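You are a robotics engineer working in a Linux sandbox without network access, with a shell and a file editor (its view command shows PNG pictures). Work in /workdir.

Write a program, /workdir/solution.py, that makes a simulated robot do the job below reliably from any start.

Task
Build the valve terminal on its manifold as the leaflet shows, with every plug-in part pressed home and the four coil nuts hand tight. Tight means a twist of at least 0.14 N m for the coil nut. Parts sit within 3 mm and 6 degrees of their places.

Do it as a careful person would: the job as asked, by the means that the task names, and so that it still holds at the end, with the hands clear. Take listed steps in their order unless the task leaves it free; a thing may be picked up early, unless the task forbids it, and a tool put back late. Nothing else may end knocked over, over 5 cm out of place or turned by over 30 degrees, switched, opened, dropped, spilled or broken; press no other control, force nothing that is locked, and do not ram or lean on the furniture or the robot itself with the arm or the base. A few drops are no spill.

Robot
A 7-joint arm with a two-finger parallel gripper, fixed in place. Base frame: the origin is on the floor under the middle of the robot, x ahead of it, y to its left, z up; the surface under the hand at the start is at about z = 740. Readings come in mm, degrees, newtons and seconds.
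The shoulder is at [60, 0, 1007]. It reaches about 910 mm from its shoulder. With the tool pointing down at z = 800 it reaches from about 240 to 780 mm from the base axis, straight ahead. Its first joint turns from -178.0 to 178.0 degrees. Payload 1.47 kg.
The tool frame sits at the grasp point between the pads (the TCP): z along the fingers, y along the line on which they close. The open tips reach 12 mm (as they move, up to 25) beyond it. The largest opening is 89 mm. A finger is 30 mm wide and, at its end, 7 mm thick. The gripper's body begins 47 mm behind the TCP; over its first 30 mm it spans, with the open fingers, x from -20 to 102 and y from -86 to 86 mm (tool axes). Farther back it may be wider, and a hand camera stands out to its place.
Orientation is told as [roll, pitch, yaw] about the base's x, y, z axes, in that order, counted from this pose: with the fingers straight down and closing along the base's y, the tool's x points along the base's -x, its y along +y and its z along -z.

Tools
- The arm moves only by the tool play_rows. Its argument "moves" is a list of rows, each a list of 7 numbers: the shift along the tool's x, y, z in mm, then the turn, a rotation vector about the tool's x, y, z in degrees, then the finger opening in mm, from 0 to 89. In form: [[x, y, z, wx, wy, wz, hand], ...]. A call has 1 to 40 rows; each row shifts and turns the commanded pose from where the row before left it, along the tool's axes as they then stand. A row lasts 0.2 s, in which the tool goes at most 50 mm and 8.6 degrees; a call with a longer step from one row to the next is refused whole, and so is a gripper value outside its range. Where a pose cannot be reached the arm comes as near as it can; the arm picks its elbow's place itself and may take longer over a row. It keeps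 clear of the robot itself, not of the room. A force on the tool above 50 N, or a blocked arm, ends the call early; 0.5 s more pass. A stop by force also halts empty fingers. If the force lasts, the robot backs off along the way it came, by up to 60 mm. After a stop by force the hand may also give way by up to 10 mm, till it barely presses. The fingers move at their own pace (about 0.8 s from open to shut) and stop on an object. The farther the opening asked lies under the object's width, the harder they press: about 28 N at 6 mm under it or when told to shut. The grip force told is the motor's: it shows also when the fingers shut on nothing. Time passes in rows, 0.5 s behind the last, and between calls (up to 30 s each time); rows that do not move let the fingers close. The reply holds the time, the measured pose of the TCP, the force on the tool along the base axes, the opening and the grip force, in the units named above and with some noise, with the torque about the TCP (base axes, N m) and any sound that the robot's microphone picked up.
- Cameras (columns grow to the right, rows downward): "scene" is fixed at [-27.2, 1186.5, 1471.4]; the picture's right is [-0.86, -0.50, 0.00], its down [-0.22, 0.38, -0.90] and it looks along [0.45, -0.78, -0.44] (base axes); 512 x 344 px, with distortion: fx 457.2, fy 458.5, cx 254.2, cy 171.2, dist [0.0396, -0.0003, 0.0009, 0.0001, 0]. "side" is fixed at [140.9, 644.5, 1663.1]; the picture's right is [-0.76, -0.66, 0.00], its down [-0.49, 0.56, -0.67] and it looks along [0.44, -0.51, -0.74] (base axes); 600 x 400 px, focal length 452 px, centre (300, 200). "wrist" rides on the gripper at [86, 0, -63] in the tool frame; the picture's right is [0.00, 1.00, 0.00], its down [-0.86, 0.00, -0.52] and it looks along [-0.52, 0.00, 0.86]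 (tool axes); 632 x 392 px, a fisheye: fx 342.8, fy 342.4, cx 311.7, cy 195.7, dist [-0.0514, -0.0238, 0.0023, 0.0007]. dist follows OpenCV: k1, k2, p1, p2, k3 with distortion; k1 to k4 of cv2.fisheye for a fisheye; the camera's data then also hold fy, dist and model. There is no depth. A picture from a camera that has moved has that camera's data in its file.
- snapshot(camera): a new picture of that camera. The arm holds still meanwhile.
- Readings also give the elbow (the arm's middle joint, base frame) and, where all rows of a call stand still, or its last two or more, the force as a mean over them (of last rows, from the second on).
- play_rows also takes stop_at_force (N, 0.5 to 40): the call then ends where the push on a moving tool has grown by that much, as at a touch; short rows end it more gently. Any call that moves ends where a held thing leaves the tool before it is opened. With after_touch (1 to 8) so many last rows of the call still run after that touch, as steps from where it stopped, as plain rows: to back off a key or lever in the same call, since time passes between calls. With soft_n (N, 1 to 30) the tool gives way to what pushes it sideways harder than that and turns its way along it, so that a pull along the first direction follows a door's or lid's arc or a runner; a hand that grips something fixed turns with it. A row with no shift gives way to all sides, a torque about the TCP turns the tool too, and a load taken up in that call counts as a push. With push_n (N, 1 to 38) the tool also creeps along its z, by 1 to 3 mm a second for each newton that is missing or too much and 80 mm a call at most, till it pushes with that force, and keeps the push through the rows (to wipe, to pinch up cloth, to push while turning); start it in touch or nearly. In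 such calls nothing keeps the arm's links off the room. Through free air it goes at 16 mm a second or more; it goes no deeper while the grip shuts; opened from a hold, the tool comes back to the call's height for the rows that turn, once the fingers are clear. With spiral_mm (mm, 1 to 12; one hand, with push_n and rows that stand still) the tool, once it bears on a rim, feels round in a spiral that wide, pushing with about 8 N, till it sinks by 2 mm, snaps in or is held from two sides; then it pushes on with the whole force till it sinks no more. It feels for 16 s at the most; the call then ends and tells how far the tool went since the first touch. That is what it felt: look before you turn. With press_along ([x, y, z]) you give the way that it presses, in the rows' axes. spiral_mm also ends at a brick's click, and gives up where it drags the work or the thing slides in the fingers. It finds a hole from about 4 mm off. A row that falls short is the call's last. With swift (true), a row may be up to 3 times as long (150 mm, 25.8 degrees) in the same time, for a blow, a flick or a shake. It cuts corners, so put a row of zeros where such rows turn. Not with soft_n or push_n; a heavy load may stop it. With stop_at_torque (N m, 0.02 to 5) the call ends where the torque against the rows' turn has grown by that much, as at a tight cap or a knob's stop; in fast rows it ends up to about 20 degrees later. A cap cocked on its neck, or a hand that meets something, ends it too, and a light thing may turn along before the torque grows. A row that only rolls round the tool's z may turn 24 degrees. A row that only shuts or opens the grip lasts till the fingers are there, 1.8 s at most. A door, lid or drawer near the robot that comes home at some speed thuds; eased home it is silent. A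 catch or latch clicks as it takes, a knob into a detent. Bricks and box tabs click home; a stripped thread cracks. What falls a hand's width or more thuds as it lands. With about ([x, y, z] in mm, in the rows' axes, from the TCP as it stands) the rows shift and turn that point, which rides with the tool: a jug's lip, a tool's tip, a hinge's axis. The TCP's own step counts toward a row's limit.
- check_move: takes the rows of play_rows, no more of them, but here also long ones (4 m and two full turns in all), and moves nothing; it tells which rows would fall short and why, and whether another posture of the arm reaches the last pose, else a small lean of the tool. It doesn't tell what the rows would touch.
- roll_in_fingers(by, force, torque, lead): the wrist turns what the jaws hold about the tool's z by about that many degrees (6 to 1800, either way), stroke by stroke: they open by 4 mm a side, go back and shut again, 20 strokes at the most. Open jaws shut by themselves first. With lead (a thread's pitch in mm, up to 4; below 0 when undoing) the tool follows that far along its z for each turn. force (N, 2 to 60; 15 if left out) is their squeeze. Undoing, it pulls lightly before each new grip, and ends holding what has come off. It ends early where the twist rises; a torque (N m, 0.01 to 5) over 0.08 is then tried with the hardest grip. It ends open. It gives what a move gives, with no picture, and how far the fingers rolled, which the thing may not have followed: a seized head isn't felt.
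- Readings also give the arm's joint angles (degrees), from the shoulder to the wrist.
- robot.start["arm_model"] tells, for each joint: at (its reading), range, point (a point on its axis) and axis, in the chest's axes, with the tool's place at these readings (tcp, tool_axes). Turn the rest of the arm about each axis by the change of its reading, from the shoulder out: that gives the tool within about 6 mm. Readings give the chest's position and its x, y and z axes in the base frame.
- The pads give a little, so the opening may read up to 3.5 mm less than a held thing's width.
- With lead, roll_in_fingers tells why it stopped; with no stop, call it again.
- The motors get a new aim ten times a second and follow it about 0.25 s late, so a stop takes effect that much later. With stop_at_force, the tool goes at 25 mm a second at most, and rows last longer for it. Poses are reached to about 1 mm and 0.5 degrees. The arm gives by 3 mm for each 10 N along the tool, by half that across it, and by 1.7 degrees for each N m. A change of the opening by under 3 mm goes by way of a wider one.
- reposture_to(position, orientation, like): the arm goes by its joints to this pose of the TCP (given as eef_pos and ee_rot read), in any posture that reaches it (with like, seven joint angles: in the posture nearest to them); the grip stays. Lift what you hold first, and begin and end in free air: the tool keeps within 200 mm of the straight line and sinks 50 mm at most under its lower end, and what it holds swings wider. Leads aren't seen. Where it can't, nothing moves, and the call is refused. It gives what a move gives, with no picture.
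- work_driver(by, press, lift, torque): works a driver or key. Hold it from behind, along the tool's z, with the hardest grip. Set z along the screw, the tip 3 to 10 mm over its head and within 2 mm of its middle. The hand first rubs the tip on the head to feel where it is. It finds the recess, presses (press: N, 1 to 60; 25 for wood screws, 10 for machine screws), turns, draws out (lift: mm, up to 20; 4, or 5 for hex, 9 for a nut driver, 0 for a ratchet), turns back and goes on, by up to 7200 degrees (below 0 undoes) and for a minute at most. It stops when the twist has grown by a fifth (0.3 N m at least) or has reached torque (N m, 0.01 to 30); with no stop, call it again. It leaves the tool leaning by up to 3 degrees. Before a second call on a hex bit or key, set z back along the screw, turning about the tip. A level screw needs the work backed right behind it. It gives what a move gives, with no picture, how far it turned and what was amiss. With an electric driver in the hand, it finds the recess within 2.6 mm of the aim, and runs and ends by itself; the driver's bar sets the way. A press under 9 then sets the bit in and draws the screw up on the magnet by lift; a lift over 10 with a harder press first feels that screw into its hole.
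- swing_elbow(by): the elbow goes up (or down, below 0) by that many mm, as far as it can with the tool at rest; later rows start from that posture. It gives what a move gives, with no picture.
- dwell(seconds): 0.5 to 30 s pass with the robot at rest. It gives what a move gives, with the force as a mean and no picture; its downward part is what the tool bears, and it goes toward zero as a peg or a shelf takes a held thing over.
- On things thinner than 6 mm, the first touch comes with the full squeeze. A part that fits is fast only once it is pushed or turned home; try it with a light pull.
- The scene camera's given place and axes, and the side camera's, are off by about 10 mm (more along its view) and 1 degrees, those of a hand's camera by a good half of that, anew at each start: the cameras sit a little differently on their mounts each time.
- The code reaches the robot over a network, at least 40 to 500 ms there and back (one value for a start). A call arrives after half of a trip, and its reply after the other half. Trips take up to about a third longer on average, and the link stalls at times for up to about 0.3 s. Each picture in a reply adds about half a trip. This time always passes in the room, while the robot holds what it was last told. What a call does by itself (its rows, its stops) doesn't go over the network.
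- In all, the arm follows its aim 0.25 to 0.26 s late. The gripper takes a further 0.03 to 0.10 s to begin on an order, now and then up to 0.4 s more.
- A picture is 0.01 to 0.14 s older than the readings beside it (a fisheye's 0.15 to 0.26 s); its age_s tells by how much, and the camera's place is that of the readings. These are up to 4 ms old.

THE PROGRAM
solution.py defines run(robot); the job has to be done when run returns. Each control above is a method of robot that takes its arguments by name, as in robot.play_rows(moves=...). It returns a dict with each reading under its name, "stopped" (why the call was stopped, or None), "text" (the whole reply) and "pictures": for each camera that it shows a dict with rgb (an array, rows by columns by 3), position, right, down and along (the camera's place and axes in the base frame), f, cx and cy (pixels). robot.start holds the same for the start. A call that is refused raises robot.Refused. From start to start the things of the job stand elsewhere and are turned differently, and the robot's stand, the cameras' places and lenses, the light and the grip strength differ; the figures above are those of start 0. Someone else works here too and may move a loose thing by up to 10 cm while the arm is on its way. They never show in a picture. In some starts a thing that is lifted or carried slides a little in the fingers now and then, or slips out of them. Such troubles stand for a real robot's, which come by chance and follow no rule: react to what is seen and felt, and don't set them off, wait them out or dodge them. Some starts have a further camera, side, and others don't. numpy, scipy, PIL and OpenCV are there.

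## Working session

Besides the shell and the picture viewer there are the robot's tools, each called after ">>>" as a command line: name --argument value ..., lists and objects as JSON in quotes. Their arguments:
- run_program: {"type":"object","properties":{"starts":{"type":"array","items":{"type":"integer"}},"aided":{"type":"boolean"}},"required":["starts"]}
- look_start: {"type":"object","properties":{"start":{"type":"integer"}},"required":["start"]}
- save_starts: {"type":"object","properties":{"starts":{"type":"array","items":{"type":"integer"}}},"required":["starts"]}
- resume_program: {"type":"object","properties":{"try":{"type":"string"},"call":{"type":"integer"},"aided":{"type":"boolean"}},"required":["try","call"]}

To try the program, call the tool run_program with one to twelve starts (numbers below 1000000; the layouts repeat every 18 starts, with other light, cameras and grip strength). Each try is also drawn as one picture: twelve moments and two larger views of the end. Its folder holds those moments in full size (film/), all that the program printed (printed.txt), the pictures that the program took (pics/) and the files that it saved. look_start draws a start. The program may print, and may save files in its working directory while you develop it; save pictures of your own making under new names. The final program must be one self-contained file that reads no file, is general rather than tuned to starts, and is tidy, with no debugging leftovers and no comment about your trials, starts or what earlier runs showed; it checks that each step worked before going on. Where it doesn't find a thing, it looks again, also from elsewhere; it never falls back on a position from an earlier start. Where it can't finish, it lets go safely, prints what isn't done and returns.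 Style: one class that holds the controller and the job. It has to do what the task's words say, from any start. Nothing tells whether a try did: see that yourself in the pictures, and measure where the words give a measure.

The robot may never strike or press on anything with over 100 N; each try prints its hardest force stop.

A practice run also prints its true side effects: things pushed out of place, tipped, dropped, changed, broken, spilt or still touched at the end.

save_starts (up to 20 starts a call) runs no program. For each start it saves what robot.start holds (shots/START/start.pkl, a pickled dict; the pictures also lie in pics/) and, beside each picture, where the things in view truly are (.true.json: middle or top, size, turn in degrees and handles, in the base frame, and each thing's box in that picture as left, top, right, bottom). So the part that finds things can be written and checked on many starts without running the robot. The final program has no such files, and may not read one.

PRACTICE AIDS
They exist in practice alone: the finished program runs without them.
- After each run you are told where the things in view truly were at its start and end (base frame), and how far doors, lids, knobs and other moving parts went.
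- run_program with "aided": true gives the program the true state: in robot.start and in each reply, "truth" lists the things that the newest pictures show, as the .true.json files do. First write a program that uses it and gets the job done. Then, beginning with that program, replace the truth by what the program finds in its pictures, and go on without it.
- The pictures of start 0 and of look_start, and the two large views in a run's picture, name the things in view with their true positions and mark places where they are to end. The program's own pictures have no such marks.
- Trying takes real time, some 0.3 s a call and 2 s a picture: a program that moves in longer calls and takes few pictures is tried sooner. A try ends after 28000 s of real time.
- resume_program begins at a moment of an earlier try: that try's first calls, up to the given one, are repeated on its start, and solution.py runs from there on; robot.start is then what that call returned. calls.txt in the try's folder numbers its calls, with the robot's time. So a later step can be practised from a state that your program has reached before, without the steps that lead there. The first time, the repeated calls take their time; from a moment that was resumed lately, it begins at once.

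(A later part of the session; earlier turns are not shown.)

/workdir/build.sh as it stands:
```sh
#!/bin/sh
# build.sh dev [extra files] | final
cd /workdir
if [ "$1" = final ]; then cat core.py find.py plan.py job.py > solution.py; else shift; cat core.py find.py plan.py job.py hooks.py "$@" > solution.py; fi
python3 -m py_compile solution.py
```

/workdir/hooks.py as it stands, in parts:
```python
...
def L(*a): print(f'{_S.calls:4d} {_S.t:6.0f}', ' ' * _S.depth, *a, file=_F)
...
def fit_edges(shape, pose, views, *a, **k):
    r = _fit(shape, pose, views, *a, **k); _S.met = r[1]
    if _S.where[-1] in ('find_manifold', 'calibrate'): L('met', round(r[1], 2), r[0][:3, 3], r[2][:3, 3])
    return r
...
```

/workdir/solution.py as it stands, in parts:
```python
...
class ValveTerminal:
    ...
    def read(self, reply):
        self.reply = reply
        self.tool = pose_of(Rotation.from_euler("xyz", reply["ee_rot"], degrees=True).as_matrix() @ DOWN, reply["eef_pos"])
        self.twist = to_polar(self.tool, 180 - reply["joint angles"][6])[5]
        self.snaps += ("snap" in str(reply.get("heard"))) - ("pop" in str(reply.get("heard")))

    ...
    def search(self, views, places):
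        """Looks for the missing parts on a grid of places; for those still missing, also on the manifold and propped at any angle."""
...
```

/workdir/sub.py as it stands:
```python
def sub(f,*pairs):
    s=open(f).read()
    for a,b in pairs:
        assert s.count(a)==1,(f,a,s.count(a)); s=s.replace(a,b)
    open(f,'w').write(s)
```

>>> run_program --starts '[3000,3001,3002,3003,3004,3005,3006,3007,3008,3009,3010,3011]' --aided true

```text
start 3000: the program ran to its end; ended at 95 s after 76 calls; force stops 0; side effects: none; picture: runs/029_start3000/film.png
truly, at the start (base frame, mm): solenoid coil middle [603.0, -110.0, 753.0], turned -81.0 degrees; solenoid coil middle [378.0, -373.0, 753.0], turned -23.0 degrees; solenoid coil middle [633.0, -171.0, 753.0], turned -112.0 degrees; solenoid coil middle [511.0, -275.0, 757.0], turned -174.0 degrees; air valve middle [583.0, 294.0, 772.0], turned -119.0 degrees; coil nut middle [632.0, -37.0, 746.0], turned 132.0 degrees; air valve middle [647.0, 486.0, 768.0], turned -134.0 degrees; coil nut middle [388.0, -440.0, 746.0], turned 112.0 degrees; air valve middle [678.0, 34.0, 768.0], turned 126.0 degrees; coil nut middle [760.0, -308.0, 746.0], turned -79.0 degrees; air valve middle [459.0, -11.0, 771.0], turned -43.0 degrees; coil nut middle [731.0, -451.0, 746.0], turned -22.0 degrees; blanking plate middle [401.0, 150.0, 750.0], turned 111.0 degrees; bus module middle [695.0, 120.0, 766.0], turned 97.0 degrees; silencer middle [717.0, -114.0, 764.0], turned 47.0 degrees; silencer middle [539.0, -521.0, 748.0], turned 177.0 degrees
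truly, at the end (base frame, mm): solenoid coil middle [603.0, -110.0, 753.0], turned -81.0 degrees; solenoid coil middle [378.0, -373.0, 753.0], turned -23.0 degrees; solenoid coil middle [633.0, -171.0, 753.0], turned -112.0 degrees; solenoid coil middle [511.0, -275.0, 757.0], turned -174.0 degrees; air valve middle [583.0, 294.0, 772.0], turned -119.0 degrees; coil nut middle [632.0, -37.0, 746.0], turned 132.0 degrees; air valve middle [647.0, 486.0, 768.0], turned -134.0 degrees; coil nut middle [388.0, -440.0, 746.0], turned 112.0 degrees; air valve middle [678.0, 34.0, 768.0], turned 126.0 degrees; coil nut middle [760.0, -308.0, 746.0], turned -79.0 degrees; air valve middle [459.0, -11.0, 771.0], turned -43.0 degrees; coil nut middle [731.0, -451.0, 746.0], turned -22.0 degrees; blanking plate middle [401.0, 150.0, 750.0], turned 111.0 degrees; bus module middle [695.0, 120.0, 766.0], turned 97.0 degrees; silencer middle [717.0, -114.0, 764.0], turned 47.0 degrees; silencer middle [539.0, -521.0, 748.0], turned 177.0 degrees
Stopped, as 'NoneType' object is not subscriptable. Not done: bus module, blanking plate, blue valve, green valve, yellow valve, red valve, coil, coil, coil, coil, nut, nut, nut, nut, silencer, silencer, gauge.
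snaps 0 time 95 cpu 7 MB 180 pics 25

start 3001: the program ran to its end; ended at 101 s after 76 calls; force stops 0; side effects: none; picture: runs/029_start3001/film.png
truly, at the start (base frame, mm): solenoid coil middle [502.0, -297.0, 757.0], turned -38.0 degrees; solenoid coil middle [521.0, -433.0, 753.0], turned 141.0 degrees; solenoid coil middle [635.0, 45.0, 753.0], turned -165.0 degrees; solenoid coil middle [516.0, -360.0, 757.0], turned -153.0 degrees; air valve middle [661.0, 338.0, 772.0], turned 45.0 degrees; coil nut middle [417.0, 5.0, 746.0], turned -140.0 degrees; air valve middle [674.0, 251.0, 768.0], turned -141.0 degrees; coil nut middle [605.0, -40.0, 746.0], turned 62.0 degrees; air valve middle [457.0, 175.0, 771.0], turned 65.0 degrees; coil nut middle [751.0, -210.0, 746.0], turned 160.0 degrees; air valve middle [381.0, 240.0, 768.0], turned -118.0 degrees; coil nut middle [630.0, -217.0, 750.0], turned -8.0 degrees; blanking plate middle [543.0, 616.0, 750.0], turned -169.0 degrees; bus module middle [664.0, 167.0, 766.0], turned 89.0 degrees; silencer middle [517.0, -151.0, 768.0], turned -28.0 degrees; silencer middle [695.0, -16.0, 764.0], turned 16.0 degrees
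truly, at the end (base frame, mm): solenoid coil middle [502.0, -297.0, 757.0], turned -38.0 degrees; solenoid coil middle [521.0, -433.0, 753.0], turned 141.0 degrees; solenoid coil middle [635.0, 45.0, 753.0], turned -165.0 degrees; solenoid coil middle [516.0, -360.0, 757.0], turned -153.0 degrees; air valve middle [661.0, 338.0, 772.0], turned 45.0 degrees; coil nut middle [417.0, 5.0, 746.0], turned -140.0 degrees; air valve middle [674.0, 251.0, 768.0], turned -141.0 degrees; coil nut middle [605.0, -40.0, 746.0], turned 62.0 degrees; air valve middle [457.0, 175.0, 771.0], turned 65.0 degrees; coil nut middle [751.0, -210.0, 746.0], turned 160.0 degrees; air valve middle [381.0, 240.0, 768.0], turned -118.0 degrees; coil nut middle [630.0, -217.0, 750.0], turned -8.0 degrees; blanking plate middle [543.0, 616.0, 750.0], turned -169.0 degrees; bus module middle [664.0, 167.0, 766.0], turned 89.0 degrees; silencer middle [517.0, -151.0, 768.0], turned -28.0 degrees; silencer middle [695.0, -16.0, 764.0], turned 16.0 degrees
Stopped, as 'NoneType' object is not subscriptable. Not done: bus module, blanking plate, blue valve, green valve, yellow valve, red valve, coil, coil, coil, coil, nut, nut, nut, nut, silencer, silencer, gauge.
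snaps 0 time 100 cpu 7 MB 180 pics 25

start 3002: the program ran to its end; ended at 98 s after 76 calls; force stops 0; side effects: none; picture: runs/029_start3002/film.png
truly, at the start (base frame, mm): solenoid coil middle [772.0, -279.0, 753.0], turned 121.0 degrees; solenoid coil middle [722.0, 7.0, 753.0], turned 16.0 degrees; solenoid coil middle [606.0, -237.0, 757.0], turned -35.0 degrees; solenoid coil middle [556.0, -353.0, 757.0], turned -78.0 degrees; air valve middle [665.0, 151.0, 768.0], turned 103.0 degrees; coil nut middle [674.0, -49.0, 746.0], turned -174.0 degrees; air valve middle [388.0, 385.0, 768.0], turned 26.0 degrees; coil nut middle [389.0, -311.0, 746.0], turned -5.0 degrees; air valve middle [735.0, 200.0, 768.0], turned 164.0 degrees; coil nut middle [649.0, -336.0, 750.0], turned 159.0 degrees; air valve middle [454.0, 462.0, 768.0], turned -65.0 degrees; coil nut middle [843.0, -220.0, 746.0], turned -130.0 degrees; blanking plate middle [703.0, 467.0, 754.0], turned -37.0 degrees; bus module middle [559.0, 329.0, 770.0], turned -173.0 degrees; silencer middle [513.0, -416.0, 764.0], turned 128.0 degrees; silencer middle [663.0, 33.0, 764.0], turned -46.0 degrees
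truly, at the end (base frame, mm): solenoid coil middle [772.0, -279.0, 753.0], turned 121.0 degrees; solenoid coil middle [722.0, 7.0, 753.0], turned 16.0 degrees; solenoid coil middle [606.0, -237.0, 757.0], turned -35.0 degrees; solenoid coil middle [556.0, -353.0, 757.0], turned -78.0 degrees; air valve middle [665.0, 151.0, 768.0], turned 103.0 degrees; coil nut middle [674.0, -49.0, 746.0], turned -174.0 degrees; air valve middle [388.0, 385.0, 768.0], turned 26.0 degrees; coil nut middle [389.0, -311.0, 746.0], turned -5.0 degrees; air valve middle [735.0, 200.0, 768.0], turned 164.0 degrees; coil nut middle [649.0, -336.0, 750.0], turned 159.0 degrees; air valve middle [454.0, 462.0, 768.0], turned -65.0 degrees; coil nut middle [843.0, -220.0, 746.0], turned -130.0 degrees; blanking plate middle [703.0, 467.0, 754.0], turned -37.0 degrees; bus module middle [559.0, 329.0, 770.0], turned -173.0 degrees; silencer middle [513.0, -416.0, 764.0], turned 128.0 degrees; silencer middle [663.0, 33.0, 764.0], turned -46.0 degrees
Stopped, as 'NoneType' object is not subscriptable. Not done: bus module, blanking plate, blue valve, green valve, yellow valve, red valve, coil, coil, coil, coil, nut, nut, nut, nut, silencer, silencer, gauge.
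snaps 0 time 98 cpu 7 MB 180 pics 25

start 3003: the program ran to its end; ended at 94 s after 76 calls; force stops 0; side effects: none; picture: runs/029_start3003/film.png
truly, at the start (base frame, mm): solenoid coil middle [437.0, -239.0, 753.0], turned -145.0 degrees; solenoid coil middle [645.0, -417.0, 753.0], turned 66.0 degrees; solenoid coil middle [570.0, -427.0, 753.0], turned -25.0 degrees; solenoid coil middle [720.0, -287.0, 753.0], turned 75.0 degrees; air valve middle [380.0, 148.0, 768.0], turned -91.0 degrees; coil nut middle [571.0, -234.0, 750.0], turned 50.0 degrees; air valve middle [521.0, 354.0, 772.0], turned -7.0 degrees; coil nut middle [747.0, -240.0, 746.0], turned -15.0 degrees; air valve middle [373.0, 386.0, 768.0], turned -87.0 degrees; coil nut middle [370.0, -438.0, 746.0], turned 50.0 degrees; air valve middle [626.0, 160.0, 768.0], turned 143.0 degrees; coil nut middle [677.0, 68.0, 746.0], turned 49.0 degrees; blanking plate middle [610.0, 562.0, 750.0], turned -57.0 degrees; bus module middle [781.0, 375.0, 766.0], turned 3.0 degrees; silencer middle [309.0, -68.0, 764.0], turned 124.0 degrees; silencer middle [625.0, 96.0, 764.0], turned 120.0 degrees
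truly, at the end (base frame, mm): solenoid coil middle [437.0, -239.0, 753.0], turned -145.0 degrees; solenoid coil middle [645.0, -417.0, 753.0], turned 66.0 degrees; solenoid coil middle [570.0, -427.0, 753.0], turned -25.0 degrees; solenoid coil middle [720.0, -287.0, 753.0], turned 75.0 degrees; air valve middle [380.0, 148.0, 768.0], turned -91.0 degrees; coil nut middle [571.0, -234.0, 750.0], turned 50.0 degrees; air valve middle [521.0, 354.0, 772.0], turned -7.0 degrees; coil nut middle [747.0, -240.0, 746.0], turned -15.0 degrees; air valve middle [373.0, 386.0, 768.0], turned -87.0 degrees; coil nut middle [370.0, -438.0, 746.0], turned 50.0 degrees; air valve middle [626.0, 160.0, 768.0], turned 143.0 degrees; coil nut middle [677.0, 68.0, 746.0], turned 49.0 degrees; blanking plate middle [610.0, 562.0, 750.0], turned -57.0 degrees; bus module middle [781.0, 375.0, 766.0], turned 3.0 degrees; silencer middle [309.0, -68.0, 764.0], turned 124.0 degrees; silencer middle [625.0, 96.0, 764.0], turned 120.0 degrees
Stopped, as 'NoneType' object is not subscriptable. Not done: bus module, blanking plate, blue valve, green valve, yellow valve, red valve, coil, coil, coil, coil, nut, nut, nut, nut, silencer, silencer, gauge.
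snaps 0 time 94 cpu 7 MB 181 pics 25

start 3004: the program ran to its end; ended at 97 s after 76 calls; force stops 0; side effects: none; picture: runs/029_start3004/film.png
truly, at the start (base frame, mm): solenoid coil middle [780.0, -179.0, 753.0], turned 105.0 degrees; solenoid coil middle [609.0, -457.0, 753.0], turned -65.0 degrees; solenoid coil middle [378.0, 34.0, 753.0], turned 70.0 degrees; solenoid coil middle [629.0, -51.0, 753.0], turned 138.0 degrees; air valve middle [291.0, 292.0, 768.0], turned 57.0 degrees; coil nut middle [454.0, 4.0, 746.0], turned -146.0 degrees; air valve middle [543.0, 594.0, 768.0], turned -37.0 degrees; coil nut middle [496.0, -201.0, 750.0], turned 66.0 degrees; air valve middle [626.0, 223.0, 768.0], turned -138.0 degrees; coil nut middle [409.0, -356.0, 746.0], turned 44.0 degrees; air valve middle [509.0, 462.0, 772.0], turned 179.0 degrees; coil nut middle [550.0, -332.0, 750.0], turned -38.0 degrees; blanking plate middle [639.0, 117.0, 750.0], turned 169.0 degrees; bus module middle [621.0, 470.0, 770.0], turned 20.0 degrees; silencer middle [695.0, 168.0, 764.0], turned -137.0 degrees; silencer middle [716.0, -28.0, 764.0], turned -23.0 degrees
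truly, at the end (base frame, mm): solenoid coil middle [780.0, -179.0, 753.0], turned 105.0 degrees; solenoid coil middle [609.0, -457.0, 753.0], turned -65.0 degrees; solenoid coil middle [378.0, 34.0, 753.0], turned 70.0 degrees; solenoid coil middle [629.0, -51.0, 753.0], turned 138.0 degrees; air valve middle [291.0, 292.0, 768.0], turned 57.0 degrees; coil nut middle [454.0, 4.0, 746.0], turned -146.0 degrees; air valve middle [543.0, 594.0, 768.0], turned -37.0 degrees; coil nut middle [496.0, -201.0, 750.0], turned 66.0 degrees; air valve middle [626.0, 223.0, 768.0], turned -138.0 degrees; coil nut middle [409.0, -356.0, 746.0], turned 44.0 degrees; air valve middle [509.0, 462.0, 772.0], turned 179.0 degrees; coil nut middle [550.0, -332.0, 750.0], turned -38.0 degrees; blanking plate middle [639.0, 117.0, 750.0], turned 169.0 degrees; bus module middle [621.0, 470.0, 770.0], turned 20.0 degrees; silencer middle [695.0, 168.0, 764.0], turned -137.0 degrees; silencer middle [716.0, -28.0, 764.0], turned -23.0 degrees
Stopped, as 'NoneType' object is not subscriptable. Not done: bus module, blanking plate, blue valve, green valve, yellow valve, red valve, coil, coil, coil, coil, nut, nut, nut, nut, silencer, silencer, gauge.
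snaps 0 time 97 cpu 7 MB 180 pics 25

start 3005: the program ran to its end; ended at 117 s after 76 calls; force stops 0; side effects: none; picture: runs/029_start3005/film.png
truly, at the start (base frame, mm): solenoid coil middle [611.0, -213.0, 757.0], turned -158.0 degrees; solenoid coil middle [708.0, 21.0, 753.0], turned 35.0 degrees; solenoid coil middle [821.0, -313.0, 753.0], turned 165.0 degrees; solenoid coil middle [515.0, -361.0, 757.0], turned -113.0 degrees; air valve middle [554.0, 386.0, 772.0], turned -61.0 degrees; coil nut middle [367.0, -124.0, 746.0], turned 59.0 degrees; air valve middle [355.0, 492.0, 768.0], turned 142.0 degrees; coil nut middle [655.0, 20.0, 746.0], turned -21.0 degrees; air valve middle [605.0, 559.0, 768.0], turned 175.0 degrees; coil nut middle [423.0, -276.0, 746.0], turned 58.0 degrees; air valve middle [619.0, 208.0, 768.0], turned -16.0 degrees; coil nut middle [515.0, -256.0, 750.0], turned 167.0 degrees; blanking plate middle [645.0, 103.0, 750.0], turned -86.0 degrees; bus module middle [800.0, 359.0, 766.0], turned -148.0 degrees; silencer middle [484.0, 37.0, 770.0], turned 129.0 degrees; silencer middle [795.0, -226.0, 764.0], turned 61.0 degrees
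truly, at the end (base frame, mm): solenoid coil middle [611.0, -213.0, 757.0], turned -158.0 degrees; solenoid coil middle [708.0, 21.0, 753.0], turned 35.0 degrees; solenoid coil middle [821.0, -313.0, 753.0], turned 165.0 degrees; solenoid coil middle [515.0, -361.0, 757.0], turned -113.0 degrees; air valve middle [554.0, 386.0, 772.0], turned -61.0 degrees; coil nut middle [367.0, -124.0, 746.0], turned 59.0 degrees; air valve middle [355.0, 492.0, 768.0], turned 142.0 degrees; coil nut middle [655.0, 20.0, 746.0], turned -21.0 degrees; air valve middle [605.0, 559.0, 768.0], turned 175.0 degrees; coil nut middle [423.0, -276.0, 746.0], turned 58.0 degrees; air valve middle [619.0, 208.0, 768.0], turned -16.0 degrees; coil nut middle [515.0, -256.0, 750.0], turned 167.0 degrees; blanking plate middle [645.0, 103.0, 750.0], turned -86.0 degrees; bus module middle [800.0, 359.0, 766.0], turned -148.0 degrees; silencer middle [484.0, 37.0, 770.0], turned 129.0 degrees; silencer middle [795.0, -226.0, 764.0], turned 61.0 degrees
Stopped, as 'NoneType' object is not subscriptable. Not done: bus module, blanking plate, blue valve, green valve, yellow valve, red valve, coil, coil, coil, coil, nut, nut, nut, nut, silencer, silencer, gauge.
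snaps 0 time 116 cpu 7 MB 180 pics 25

start 3006: the program ran to its end; ended at 92 s after 76 calls; force stops 0; side effects: none; picture: runs/029_start3006/film.png
truly, at the start (base frame, mm): solenoid coil middle [681.0, -116.0, 753.0], turned 56.0 degrees; solenoid coil middle [690.0, -33.0, 753.0], turned -153.0 degrees; solenoid coil middle [832.0, -390.0, 753.0], turned 35.0 degrees; solenoid coil middle [835.0, -301.0, 753.0], turned -18.0 degrees; air valve middle [700.0, 132.0, 768.0], turned 35.0 degrees; coil nut middle [751.0, -84.0, 746.0], turned 15.0 degrees; air valve middle [670.0, 287.0, 772.0], turned 161.0 degrees; coil nut middle [683.0, 61.0, 746.0], turned 144.0 degrees; air valve middle [364.0, 317.0, 768.0], turned 44.0 degrees; coil nut middle [627.0, -278.0, 750.0], turned -140.0 degrees; air valve middle [689.0, 527.0, 768.0], turned 50.0 degrees; coil nut middle [448.0, -45.0, 746.0], turned 13.0 degrees; blanking plate middle [478.0, 27.0, 750.0], turned 90.0 degrees; bus module middle [658.0, 210.0, 769.0], turned 117.0 degrees; silencer middle [533.0, -101.0, 770.0], turned -104.0 degrees; silencer middle [469.0, -265.0, 764.0], turned 42.0 degrees
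truly, at the end (base frame, mm): solenoid coil middle [681.0, -116.0, 753.0], turned 56.0 degrees; solenoid coil middle [690.0, -33.0, 753.0], turned -153.0 degrees; solenoid coil middle [832.0, -390.0, 753.0], turned 35.0 degrees; solenoid coil middle [835.0, -301.0, 753.0], turned -18.0 degrees; air valve middle [700.0, 132.0, 768.0], turned 35.0 degrees; coil nut middle [751.0, -84.0, 746.0], turned 15.0 degrees; air valve middle [670.0, 287.0, 772.0], turned 161.0 degrees; coil nut middle [683.0, 61.0, 746.0], turned 144.0 degrees; air valve middle [364.0, 317.0, 768.0], turned 44.0 degrees; coil nut middle [627.0, -278.0, 750.0], turned -140.0 degrees; air valve middle [689.0, 527.0, 768.0], turned 50.0 degrees; coil nut middle [448.0, -45.0, 746.0], turned 13.0 degrees; blanking plate middle [478.0, 27.0, 750.0], turned 90.0 degrees; bus module middle [658.0, 210.0, 769.0], turned 117.0 degrees; silencer middle [533.0, -101.0, 770.0], turned -104.0 degrees; silencer middle [469.0, -265.0, 764.0], turned 42.0 degrees
Stopped, as 'NoneType' object is not subscriptable. Not done: bus module, blanking plate, blue valve, green valve, yellow valve, red valve, coil, coil, coil, coil, nut, nut, nut, nut, silencer, silencer, gauge.
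snaps 0 time 92 cpu 7 MB 180 pics 25

start 3007: the program ran to its end; ended at 113 s after 76 calls; force stops 0; side effects: none; picture: runs/029_start3007/film.png
truly, at the start (base frame, mm): solenoid coil middle [673.0, 138.0, 753.0], turned 110.0 degrees; solenoid coil middle [637.0, 12.0, 753.0], turned -83.0 degrees; solenoid coil middle [678.0, -35.0, 753.0], turned -110.0 degrees; solenoid coil middle [494.0, -306.0, 757.0], turned -106.0 degrees; air valve middle [566.0, 403.0, 772.0], turned 49.0 degrees; coil nut middle [432.0, -97.0, 746.0], turned 103.0 degrees; air valve middle [632.0, 216.0, 768.0], turned -94.0 degrees; coil nut middle [596.0, -200.0, 750.0], turned -162.0 degrees; air valve middle [796.0, 387.0, 768.0], turned 171.0 degrees; coil nut middle [492.0, -386.0, 746.0], turned 133.0 degrees; air valve middle [693.0, 270.0, 768.0], turned -87.0 degrees; coil nut middle [417.0, -173.0, 746.0], turned -26.0 degrees; blanking plate middle [504.0, 401.0, 754.0], turned 14.0 degrees; bus module middle [474.0, 639.0, 766.0], turned 73.0 degrees; silencer middle [447.0, -153.0, 748.0], turned 59.0 degrees; silencer middle [800.0, -261.0, 764.0], turned -9.0 degrees
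truly, at the end (base frame, mm): solenoid coil middle [673.0, 138.0, 753.0], turned 110.0 degrees; solenoid coil middle [637.0, 12.0, 753.0], turned -83.0 degrees; solenoid coil middle [678.0, -35.0, 753.0], turned -110.0 degrees; solenoid coil middle [494.0, -306.0, 757.0], turned -106.0 degrees; air valve middle [566.0, 403.0, 772.0], turned 49.0 degrees; coil nut middle [432.0, -97.0, 746.0], turned 103.0 degrees; air valve middle [632.0, 216.0, 768.0], turned -94.0 degrees; coil nut middle [596.0, -200.0, 750.0], turned -162.0 degrees; air valve middle [796.0, 387.0, 768.0], turned 171.0 degrees; coil nut middle [492.0, -386.0, 746.0], turned 133.0 degrees; air valve middle [693.0, 270.0, 768.0], turned -87.0 degrees; coil nut middle [417.0, -173.0, 746.0], turned -26.0 degrees; blanking plate middle [504.0, 401.0, 754.0], turned 14.0 degrees; bus module middle [474.0, 639.0, 766.0], turned 73.0 degrees; silencer middle [447.0, -153.0, 748.0], turned 59.0 degrees; silencer middle [800.0, -261.0, 764.0], turned -9.0 degrees
Stopped, as 'NoneType' object is not subscriptable. Not done: bus module, blanking plate, blue valve, green valve, yellow valve, red valve, coil, coil, coil, coil, nut, nut, nut, nut, silencer, silencer, gauge.
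snaps 0 time 113 cpu 7 MB 181 pics 25

start 3008: the program ran to its end; ended at 99 s after 76 calls; force stops 0; side effects: none; picture: runs/029_start3008/film.png
truly, at the start (base frame, mm): solenoid coil middle [334.0, -148.0, 753.0], turned 160.0 degrees; solenoid coil middle [409.0, -195.0, 753.0], turned 125.0 degrees; solenoid coil middle [512.0, -283.0, 757.0], turned 138.0 degrees; solenoid coil middle [783.0, -313.0, 753.0], turned -25.0 degrees; air valve middle [375.0, 182.0, 768.0], turned 132.0 degrees; coil nut middle [492.0, -341.0, 750.0], turned 174.0 degrees; air valve middle [655.0, 188.0, 768.0], turned -30.0 degrees; coil nut middle [612.0, -162.0, 746.0], turned 77.0 degrees; air valve middle [800.0, 414.0, 768.0], turned 114.0 degrees; coil nut middle [672.0, 27.0, 746.0], turned 56.0 degrees; air valve middle [476.0, 431.0, 772.0], turned 98.0 degrees; coil nut middle [420.0, -398.0, 746.0], turned -82.0 degrees; blanking plate middle [420.0, 80.0, 750.0], turned 167.0 degrees; bus module middle [785.0, 280.0, 766.0], turned 63.0 degrees; silencer middle [386.0, -350.0, 764.0], turned -6.0 degrees; silencer middle [445.0, 17.0, 764.0], turned -142.0 degrees
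truly, at the end (base frame, mm): solenoid coil middle [334.0, -148.0, 753.0], turned 160.0 degrees; solenoid coil middle [409.0, -195.0, 753.0], turned 125.0 degrees; solenoid coil middle [512.0, -283.0, 757.0], turned 138.0 degrees; solenoid coil middle [783.0, -313.0, 753.0], turned -25.0 degrees; air valve middle [375.0, 182.0, 768.0], turned 132.0 degrees; coil nut middle [492.0, -341.0, 750.0], turned 174.0 degrees; air valve middle [655.0, 188.0, 768.0], turned -30.0 degrees; coil nut middle [612.0, -162.0, 746.0], turned 77.0 degrees; air valve middle [800.0, 414.0, 768.0], turned 114.0 degrees; coil nut middle [672.0, 27.0, 746.0], turned 56.0 degrees; air valve middle [476.0, 431.0, 772.0], turned 98.0 degrees; coil nut middle [420.0, -398.0, 746.0], turned -82.0 degrees; blanking plate middle [420.0, 80.0, 750.0], turned 167.0 degrees; bus module middle [785.0, 280.0, 766.0], turned 63.0 degrees; silencer middle [386.0, -350.0, 764.0], turned -6.0 degrees; silencer middle [445.0, 17.0, 764.0], turned -142.0 degrees
Stopped, as 'NoneType' object is not subscriptable. Not done: bus module, blanking plate, blue valve, green valve, yellow valve, red valve, coil, coil, coil, coil, nut, nut, nut, nut, silencer, silencer, gauge.
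snaps 0 time 99 cpu 7 MB 180 pics 25

start 3009: the program ran to its end; ended at 117 s after 76 calls; force stops 0; side effects: none; picture: runs/029_start3009/film.png
truly, at the start (base frame, mm): solenoid coil middle [674.0, -206.0, 753.0], turned 95.0 degrees; solenoid coil middle [604.0, -567.0, 753.0], turned 178.0 degrees; solenoid coil middle [417.0, -439.0, 753.0], turned -127.0 degrees; solenoid coil middle [328.0, -173.0, 753.0], turned 101.0 degrees; air valve middle [680.0, -98.0, 768.0], turned -30.0 degrees; coil nut middle [378.0, -37.0, 746.0], turned -35.0 degrees; air valve middle [727.0, 209.0, 768.0], turned -2.0 degrees; coil nut middle [742.0, -457.0, 746.0], turned 152.0 degrees; air valve middle [752.0, 397.0, 768.0], turned -135.0 degrees; coil nut middle [416.0, -554.0, 746.0], turned 28.0 degrees; air valve middle [482.0, 143.0, 774.0], turned -26.0 degrees; coil nut middle [722.0, -304.0, 746.0], turned -61.0 degrees; blanking plate middle [434.0, 353.0, 754.0], turned -158.0 degrees; bus module middle [646.0, 150.0, 766.0], turned -129.0 degrees; silencer middle [478.0, -317.0, 768.0], turned -152.0 degrees; silencer middle [495.0, -481.0, 768.0], turned -85.0 degrees
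truly, at the end (base frame, mm): solenoid coil middle [674.0, -206.0, 753.0], turned 95.0 degrees; solenoid coil middle [604.0, -567.0, 753.0], turned 178.0 degrees; solenoid coil middle [417.0, -439.0, 753.0], turned -127.0 degrees; solenoid coil middle [328.0, -173.0, 753.0], turned 101.0 degrees; air valve middle [680.0, -98.0, 768.0], turned -30.0 degrees; coil nut middle [378.0, -37.0, 746.0], turned -35.0 degrees; air valve middle [727.0, 209.0, 768.0], turned -2.0 degrees; coil nut middle [742.0, -457.0, 746.0], turned 152.0 degrees; air valve middle [752.0, 397.0, 768.0], turned -135.0 degrees; coil nut middle [416.0, -554.0, 746.0], turned 28.0 degrees; air valve middle [482.0, 143.0, 774.0], turned -26.0 degrees; coil nut middle [722.0, -304.0, 746.0], turned -61.0 degrees; blanking plate middle [434.0, 353.0, 754.0], turned -158.0 degrees; bus module middle [646.0, 150.0, 766.0], turned -129.0 degrees; silencer middle [478.0, -317.0, 768.0], turned -152.0 degrees; silencer middle [495.0, -481.0, 768.0], turned -85.0 degrees
Stopped, as 'NoneType' object is not subscriptable. Not done: bus module, blanking plate, blue valve, green valve, yellow valve, red valve, coil, coil, coil, coil, nut, nut, nut, nut, silencer, silencer, gauge.
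snaps 0 time 117 cpu 7 MB 180 pics 25

start 3010: the program ran to its end; ended at 89 s after 76 calls; force stops 0; side effects: none; picture: runs/029_start3010/film.png
truly, at the start (base frame, mm): solenoid coil middle [466.0, -289.0, 756.0], turned -9.0 degrees; solenoid coil middle [616.0, -502.0, 757.0], turned 91.0 degrees; solenoid coil middle [685.0, -279.0, 753.0], turned -49.0 degrees; solenoid coil middle [524.0, -495.0, 757.0], turned 80.0 degrees; air valve middle [676.0, -219.0, 768.0], turned 115.0 degrees; coil nut middle [450.0, -747.0, 746.0], turned 48.0 degrees; air valve middle [581.0, 174.0, 772.0], turned -5.0 degrees; coil nut middle [629.0, -380.0, 746.0], turned 1.0 degrees; air valve middle [548.0, 305.0, 768.0], turned -56.0 degrees; coil nut middle [480.0, -343.0, 752.0], turned 112.0 degrees; air valve middle [578.0, 46.0, 772.0], turned 77.0 degrees; coil nut middle [578.0, -636.0, 750.0], turned -63.0 degrees; blanking plate middle [781.0, 51.0, 750.0], turned 140.0 degrees; bus module middle [652.0, -76.0, 766.0], turned 63.0 degrees; silencer middle [631.0, -450.0, 768.0], turned 140.0 degrees; silencer middle [374.0, -429.0, 764.0], turned 142.0 degrees
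truly, at the end (base frame, mm): solenoid coil middle [466.0, -289.0, 756.0], turned -9.0 degrees; solenoid coil middle [616.0, -502.0, 757.0], turned 91.0 degrees; solenoid coil middle [685.0, -279.0, 753.0], turned -49.0 degrees; solenoid coil middle [524.0, -495.0, 757.0], turned 80.0 degrees; air valve middle [676.0, -219.0, 768.0], turned 115.0 degrees; coil nut middle [450.0, -747.0, 746.0], turned 48.0 degrees; air valve middle [581.0, 174.0, 772.0], turned -5.0 degrees; coil nut middle [629.0, -380.0, 746.0], turned 1.0 degrees; air valve middle [548.0, 305.0, 768.0], turned -56.0 degrees; coil nut middle [480.0, -343.0, 752.0], turned 112.0 degrees; air valve middle [578.0, 46.0, 772.0], turned 77.0 degrees; coil nut middle [578.0, -636.0, 750.0], turned -63.0 degrees; blanking plate middle [781.0, 51.0, 750.0], turned 140.0 degrees; bus module middle [652.0, -76.0, 766.0], turned 63.0 degrees; silencer middle [631.0, -450.0, 768.0], turned 140.0 degrees; silencer middle [374.0, -429.0, 764.0], turned 142.0 degrees
Stopped, as 'NoneType' object is not subscriptable. Not done: bus module, blanking plate, blue valve, green valve, yellow valve, red valve, coil, coil, coil, coil, nut, nut, nut, nut, silencer, silencer, gauge.
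snaps 0 time 89 cpu 7 MB 180 pics 25

start 3011: the program ran to its end; ended at 99 s after 76 calls; force stops 0; side effects: none; picture: runs/029_start3011/film.png
truly, at the start (base frame, mm): solenoid coil middle [612.0, 164.0, 753.0], turned 87.0 degrees; solenoid coil middle [348.0, -234.0, 753.0], turned 130.0 degrees; solenoid coil middle [508.0, -332.0, 757.0], turned -1.0 degrees; solenoid coil middle [818.0, -187.0, 753.0], turned 160.0 degrees; air valve middle [681.0, 136.0, 768.0], turned 47.0 degrees; coil nut middle [408.0, -303.0, 746.0], turned 108.0 degrees; air valve middle [536.0, 369.0, 772.0], turned 10.0 degrees; coil nut middle [626.0, 39.0, 746.0], turned 154.0 degrees; air valve middle [783.0, 375.0, 768.0], turned -117.0 degrees; coil nut middle [555.0, -421.0, 746.0], turned -41.0 degrees; air valve middle [370.0, 294.0, 768.0], turned -20.0 degrees; coil nut middle [511.0, -127.0, 750.0], turned 36.0 degrees; blanking plate middle [645.0, 446.0, 754.0], turned -76.0 degrees; bus module middle [425.0, 390.0, 766.0], turned 144.0 degrees; silencer middle [707.0, -39.0, 764.0], turned -84.0 degrees; silencer middle [681.0, 13.0, 764.0], turned -137.0 degrees
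truly, at the end (base frame, mm): solenoid coil middle [612.0, 164.0, 753.0], turned 87.0 degrees; solenoid coil middle [348.0, -234.0, 753.0], turned 130.0 degrees; solenoid coil middle [508.0, -332.0, 757.0], turned -1.0 degrees; solenoid coil middle [818.0, -187.0, 753.0], turned 160.0 degrees; air valve middle [681.0, 136.0, 768.0], turned 47.0 degrees; coil nut middle [408.0, -303.0, 746.0], turned 108.0 degrees; air valve middle [536.0, 369.0, 772.0], turned 10.0 degrees; coil nut middle [626.0, 39.0, 746.0], turned 154.0 degrees; air valve middle [783.0, 375.0, 768.0], turned -117.0 degrees; coil nut middle [555.0, -421.0, 746.0], turned -41.0 degrees; air valve middle [370.0, 294.0, 768.0], turned -20.0 degrees; coil nut middle [511.0, -127.0, 750.0], turned 36.0 degrees; blanking plate middle [645.0, 446.0, 754.0], turned -76.0 degrees; bus module middle [425.0, 390.0, 766.0], turned 144.0 degrees; silencer middle [707.0, -39.0, 764.0], turned -84.0 degrees; silencer middle [681.0, 13.0, 764.0], turned -137.0 degrees
Stopped, as 'NoneType' object is not subscriptable. Not done: bus module, blanking plate, blue valve, green valve, yellow valve, red valve, coil, coil, coil, coil, nut, nut, nut, nut, silencer, silencer, gauge.
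snaps 0 time 99 cpu 7 MB 181 pics 25
```

```bash
cd /workdir && grep -h "!!" runs/029_start3000/log.txt | head -2; python3 - <<'E'
from sub import sub
sub('hooks.py',("if _S.where[-1] in ('find_manifold', 'calibrate'): L(","if r[2] is not None: L("))
E
rm -rf runs/029_*; echo "CAP = 260" > cap.py; ./build.sh dev cap.py
```

```text
  75     92   !! find_manifold TypeError("'NoneType' object is not subscriptable")
```

>>> run_program --starts '[2001]' --aided true

```text
start 2001: the program ran to its end; ended at 262 s after 166 calls; force stops 0; side effects: vt valve is still touched; picture: runs/030_start2001/film.png
truly, at the start (base frame, mm): solenoid coil middle [674.0, -206.0, 753.0], turned 95.0 degrees; solenoid coil middle [604.0, -567.0, 753.0], turned 178.0 degrees; solenoid coil middle [417.0, -439.0, 753.0], turned -127.0 degrees; solenoid coil middle [328.0, -173.0, 753.0], turned 101.0 degrees; air valve middle [680.0, -98.0, 768.0], turned -30.0 degrees; coil nut middle [378.0, -37.0, 746.0], turned -35.0 degrees; air valve middle [727.0, 209.0, 768.0], turned -2.0 degrees; coil nut middle [742.0, -457.0, 746.0], turned 152.0 degrees; air valve middle [752.0, 397.0, 768.0], turned -135.0 degrees; coil nut middle [416.0, -554.0, 746.0], turned 28.0 degrees; air valve middle [482.0, 143.0, 774.0], turned -26.0 degrees; coil nut middle [722.0, -304.0, 746.0], turned -61.0 degrees; blanking plate middle [434.0, 353.0, 754.0], turned -158.0 degrees; bus module middle [646.0, 150.0, 766.0], turned -129.0 degrees; silencer middle [478.0, -317.0, 768.0], turned -152.0 degrees; silencer middle [495.0, -481.0, 768.0], turned -85.0 degrees
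truly, at the end (base frame, mm): solenoid coil middle [674.0, -206.0, 753.0], turned 95.0 degrees; solenoid coil middle [604.0, -567.0, 753.0], turned 178.0 degrees; solenoid coil middle [417.0, -439.0, 753.0], turned -127.0 degrees; solenoid coil middle [328.0, -173.0, 753.0], turned 101.0 degrees; air valve middle [534.0, 76.0, 802.0], turned -90.0 degrees; coil nut middle [378.0, -37.0, 746.0], turned -35.0 degrees; air valve middle [533.0, 30.0, 849.0], turned -90.0 degrees; coil nut middle [742.0, -457.0, 746.0], turned 152.0 degrees; air valve middle [752.0, 397.0, 768.0], turned -135.0 degrees; coil nut middle [416.0, -554.0, 746.0], turned 28.0 degrees; air valve middle [482.0, 143.0, 774.0], turned -26.0 degrees; coil nut middle [722.0, -304.0, 746.0], turned -61.0 degrees; blanking plate middle [534.0, -16.0, 784.0], turned -90.0 degrees; bus module middle [534.0, 125.0, 800.0], turned -90.0 degrees; silencer middle [478.0, -317.0, 768.0], turned -152.0 degrees; silencer middle [495.0, -481.0, 768.0], turned -85.0 degrees
^^^^^^^^^^^^^^^^^^^^^^^^^^^^^^^^^^^^^^^^^^^^^^^^^^^^^^^^^
  File "solution.py", line 1086, in play
    self.read(self.robot.play_rows(moves=[[*map(float, row), float(self.opening)] for row in batch], **options))
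              ~~~~~~~~~~~~~~~~~~~~^^^^^^^^^^^^^^^^^^^^^^^^^^^^^^^^^^^^^^^^^^^^^^^^^^^^^^^^^^^^^^^^^^^^^^^^^^^^^
  File "solution.py", line 1686, in f
    if _S.t > CAP: raise KeyboardInterrupt('time cap')
                   ^^^^^^^^^^^^^^^^^^^^^^^^^^^^^^^^^^^
KeyboardInterrupt: time cap

snaps 3 time 262 cpu 25 MB 287 pics 37
```

```bash
cd /workdir && ./build.sh final && sed -n 1,32p solution.py && python3 - <<'E'
import ast,re
src=open('solution.py').read(); t=ast.parse(src); names=set()
for n in ast.walk(t):
    if isinstance(n,(ast.FunctionDef,ast.ClassDef)): names.add(n.name)
    elif isinstance(n,ast.Import): names|={a.asname or a.name for a in n.names}
    elif isinstance(n,ast.ImportFrom): names|={a.asname or a.name for a in n.names}
    elif isinstance(n,ast.Name) and isinstance(n.ctx,ast.Store): names.add(n.id)
print('used once:',[n for n in names if len(re.findall(r'\b'+n+r'\b',src))<2]); print('classes',[n.name for n in ast.walk(t) if isinstance(n,ast.ClassDef)], len(src.splitlines()), max(map(len,src.splitlines())))
print([l.strip()[:100] for l in src.splitlines() if re.search(r'\b(truth|open\(|pickle|print\(|debug|start \d|layout|trial)',l)])
E
```

```text
"""Builds the valve terminal: bus module and plate, valves, coils, nuts, gauge and silencers.

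Lengths are in mm, angles in degrees, poses are 4 x 4 matrices in the base frame.  All things are
found by matching solid models to pictures of the hand camera, which is calibrated on the manifold.
"""
import contextlib
import functools
import itertools
import re
from collections import Counter
from types import SimpleNamespace

import cv2
import numpy as np
from numpy.linalg import inv, norm
from scipy.spatial import ConvexHull
from scipy.spatial.transform import Rotation

cv2.setNumThreads(1)

# ---------------------------------------------------------------- poses

AHEAD, LEFT, UP = np.eye(3)
DOWN = np.diag([-1.0, 1.0, -1.0])  # axes of the tool when it points straight down


def turn(vector):
    return Rotation.from_rotvec(vector, degrees=True).as_matrix()


def turn_of(matrix):
    return Rotation.from_matrix(matrix[..., :3, :3]).as_rotvec(degrees=True)
used once: ['__init__']
classes ['ValveTerminal'] 1671 151
['print(f"{goal.kind}: {trouble}")', 'print("Not done: all parts are in their places, but one was not heard to snap home.")', 'print(f"Stopped, as {trouble}. Not done: {\', \'.join(goal.kind for goal in self.unbuilt)}.")']
```

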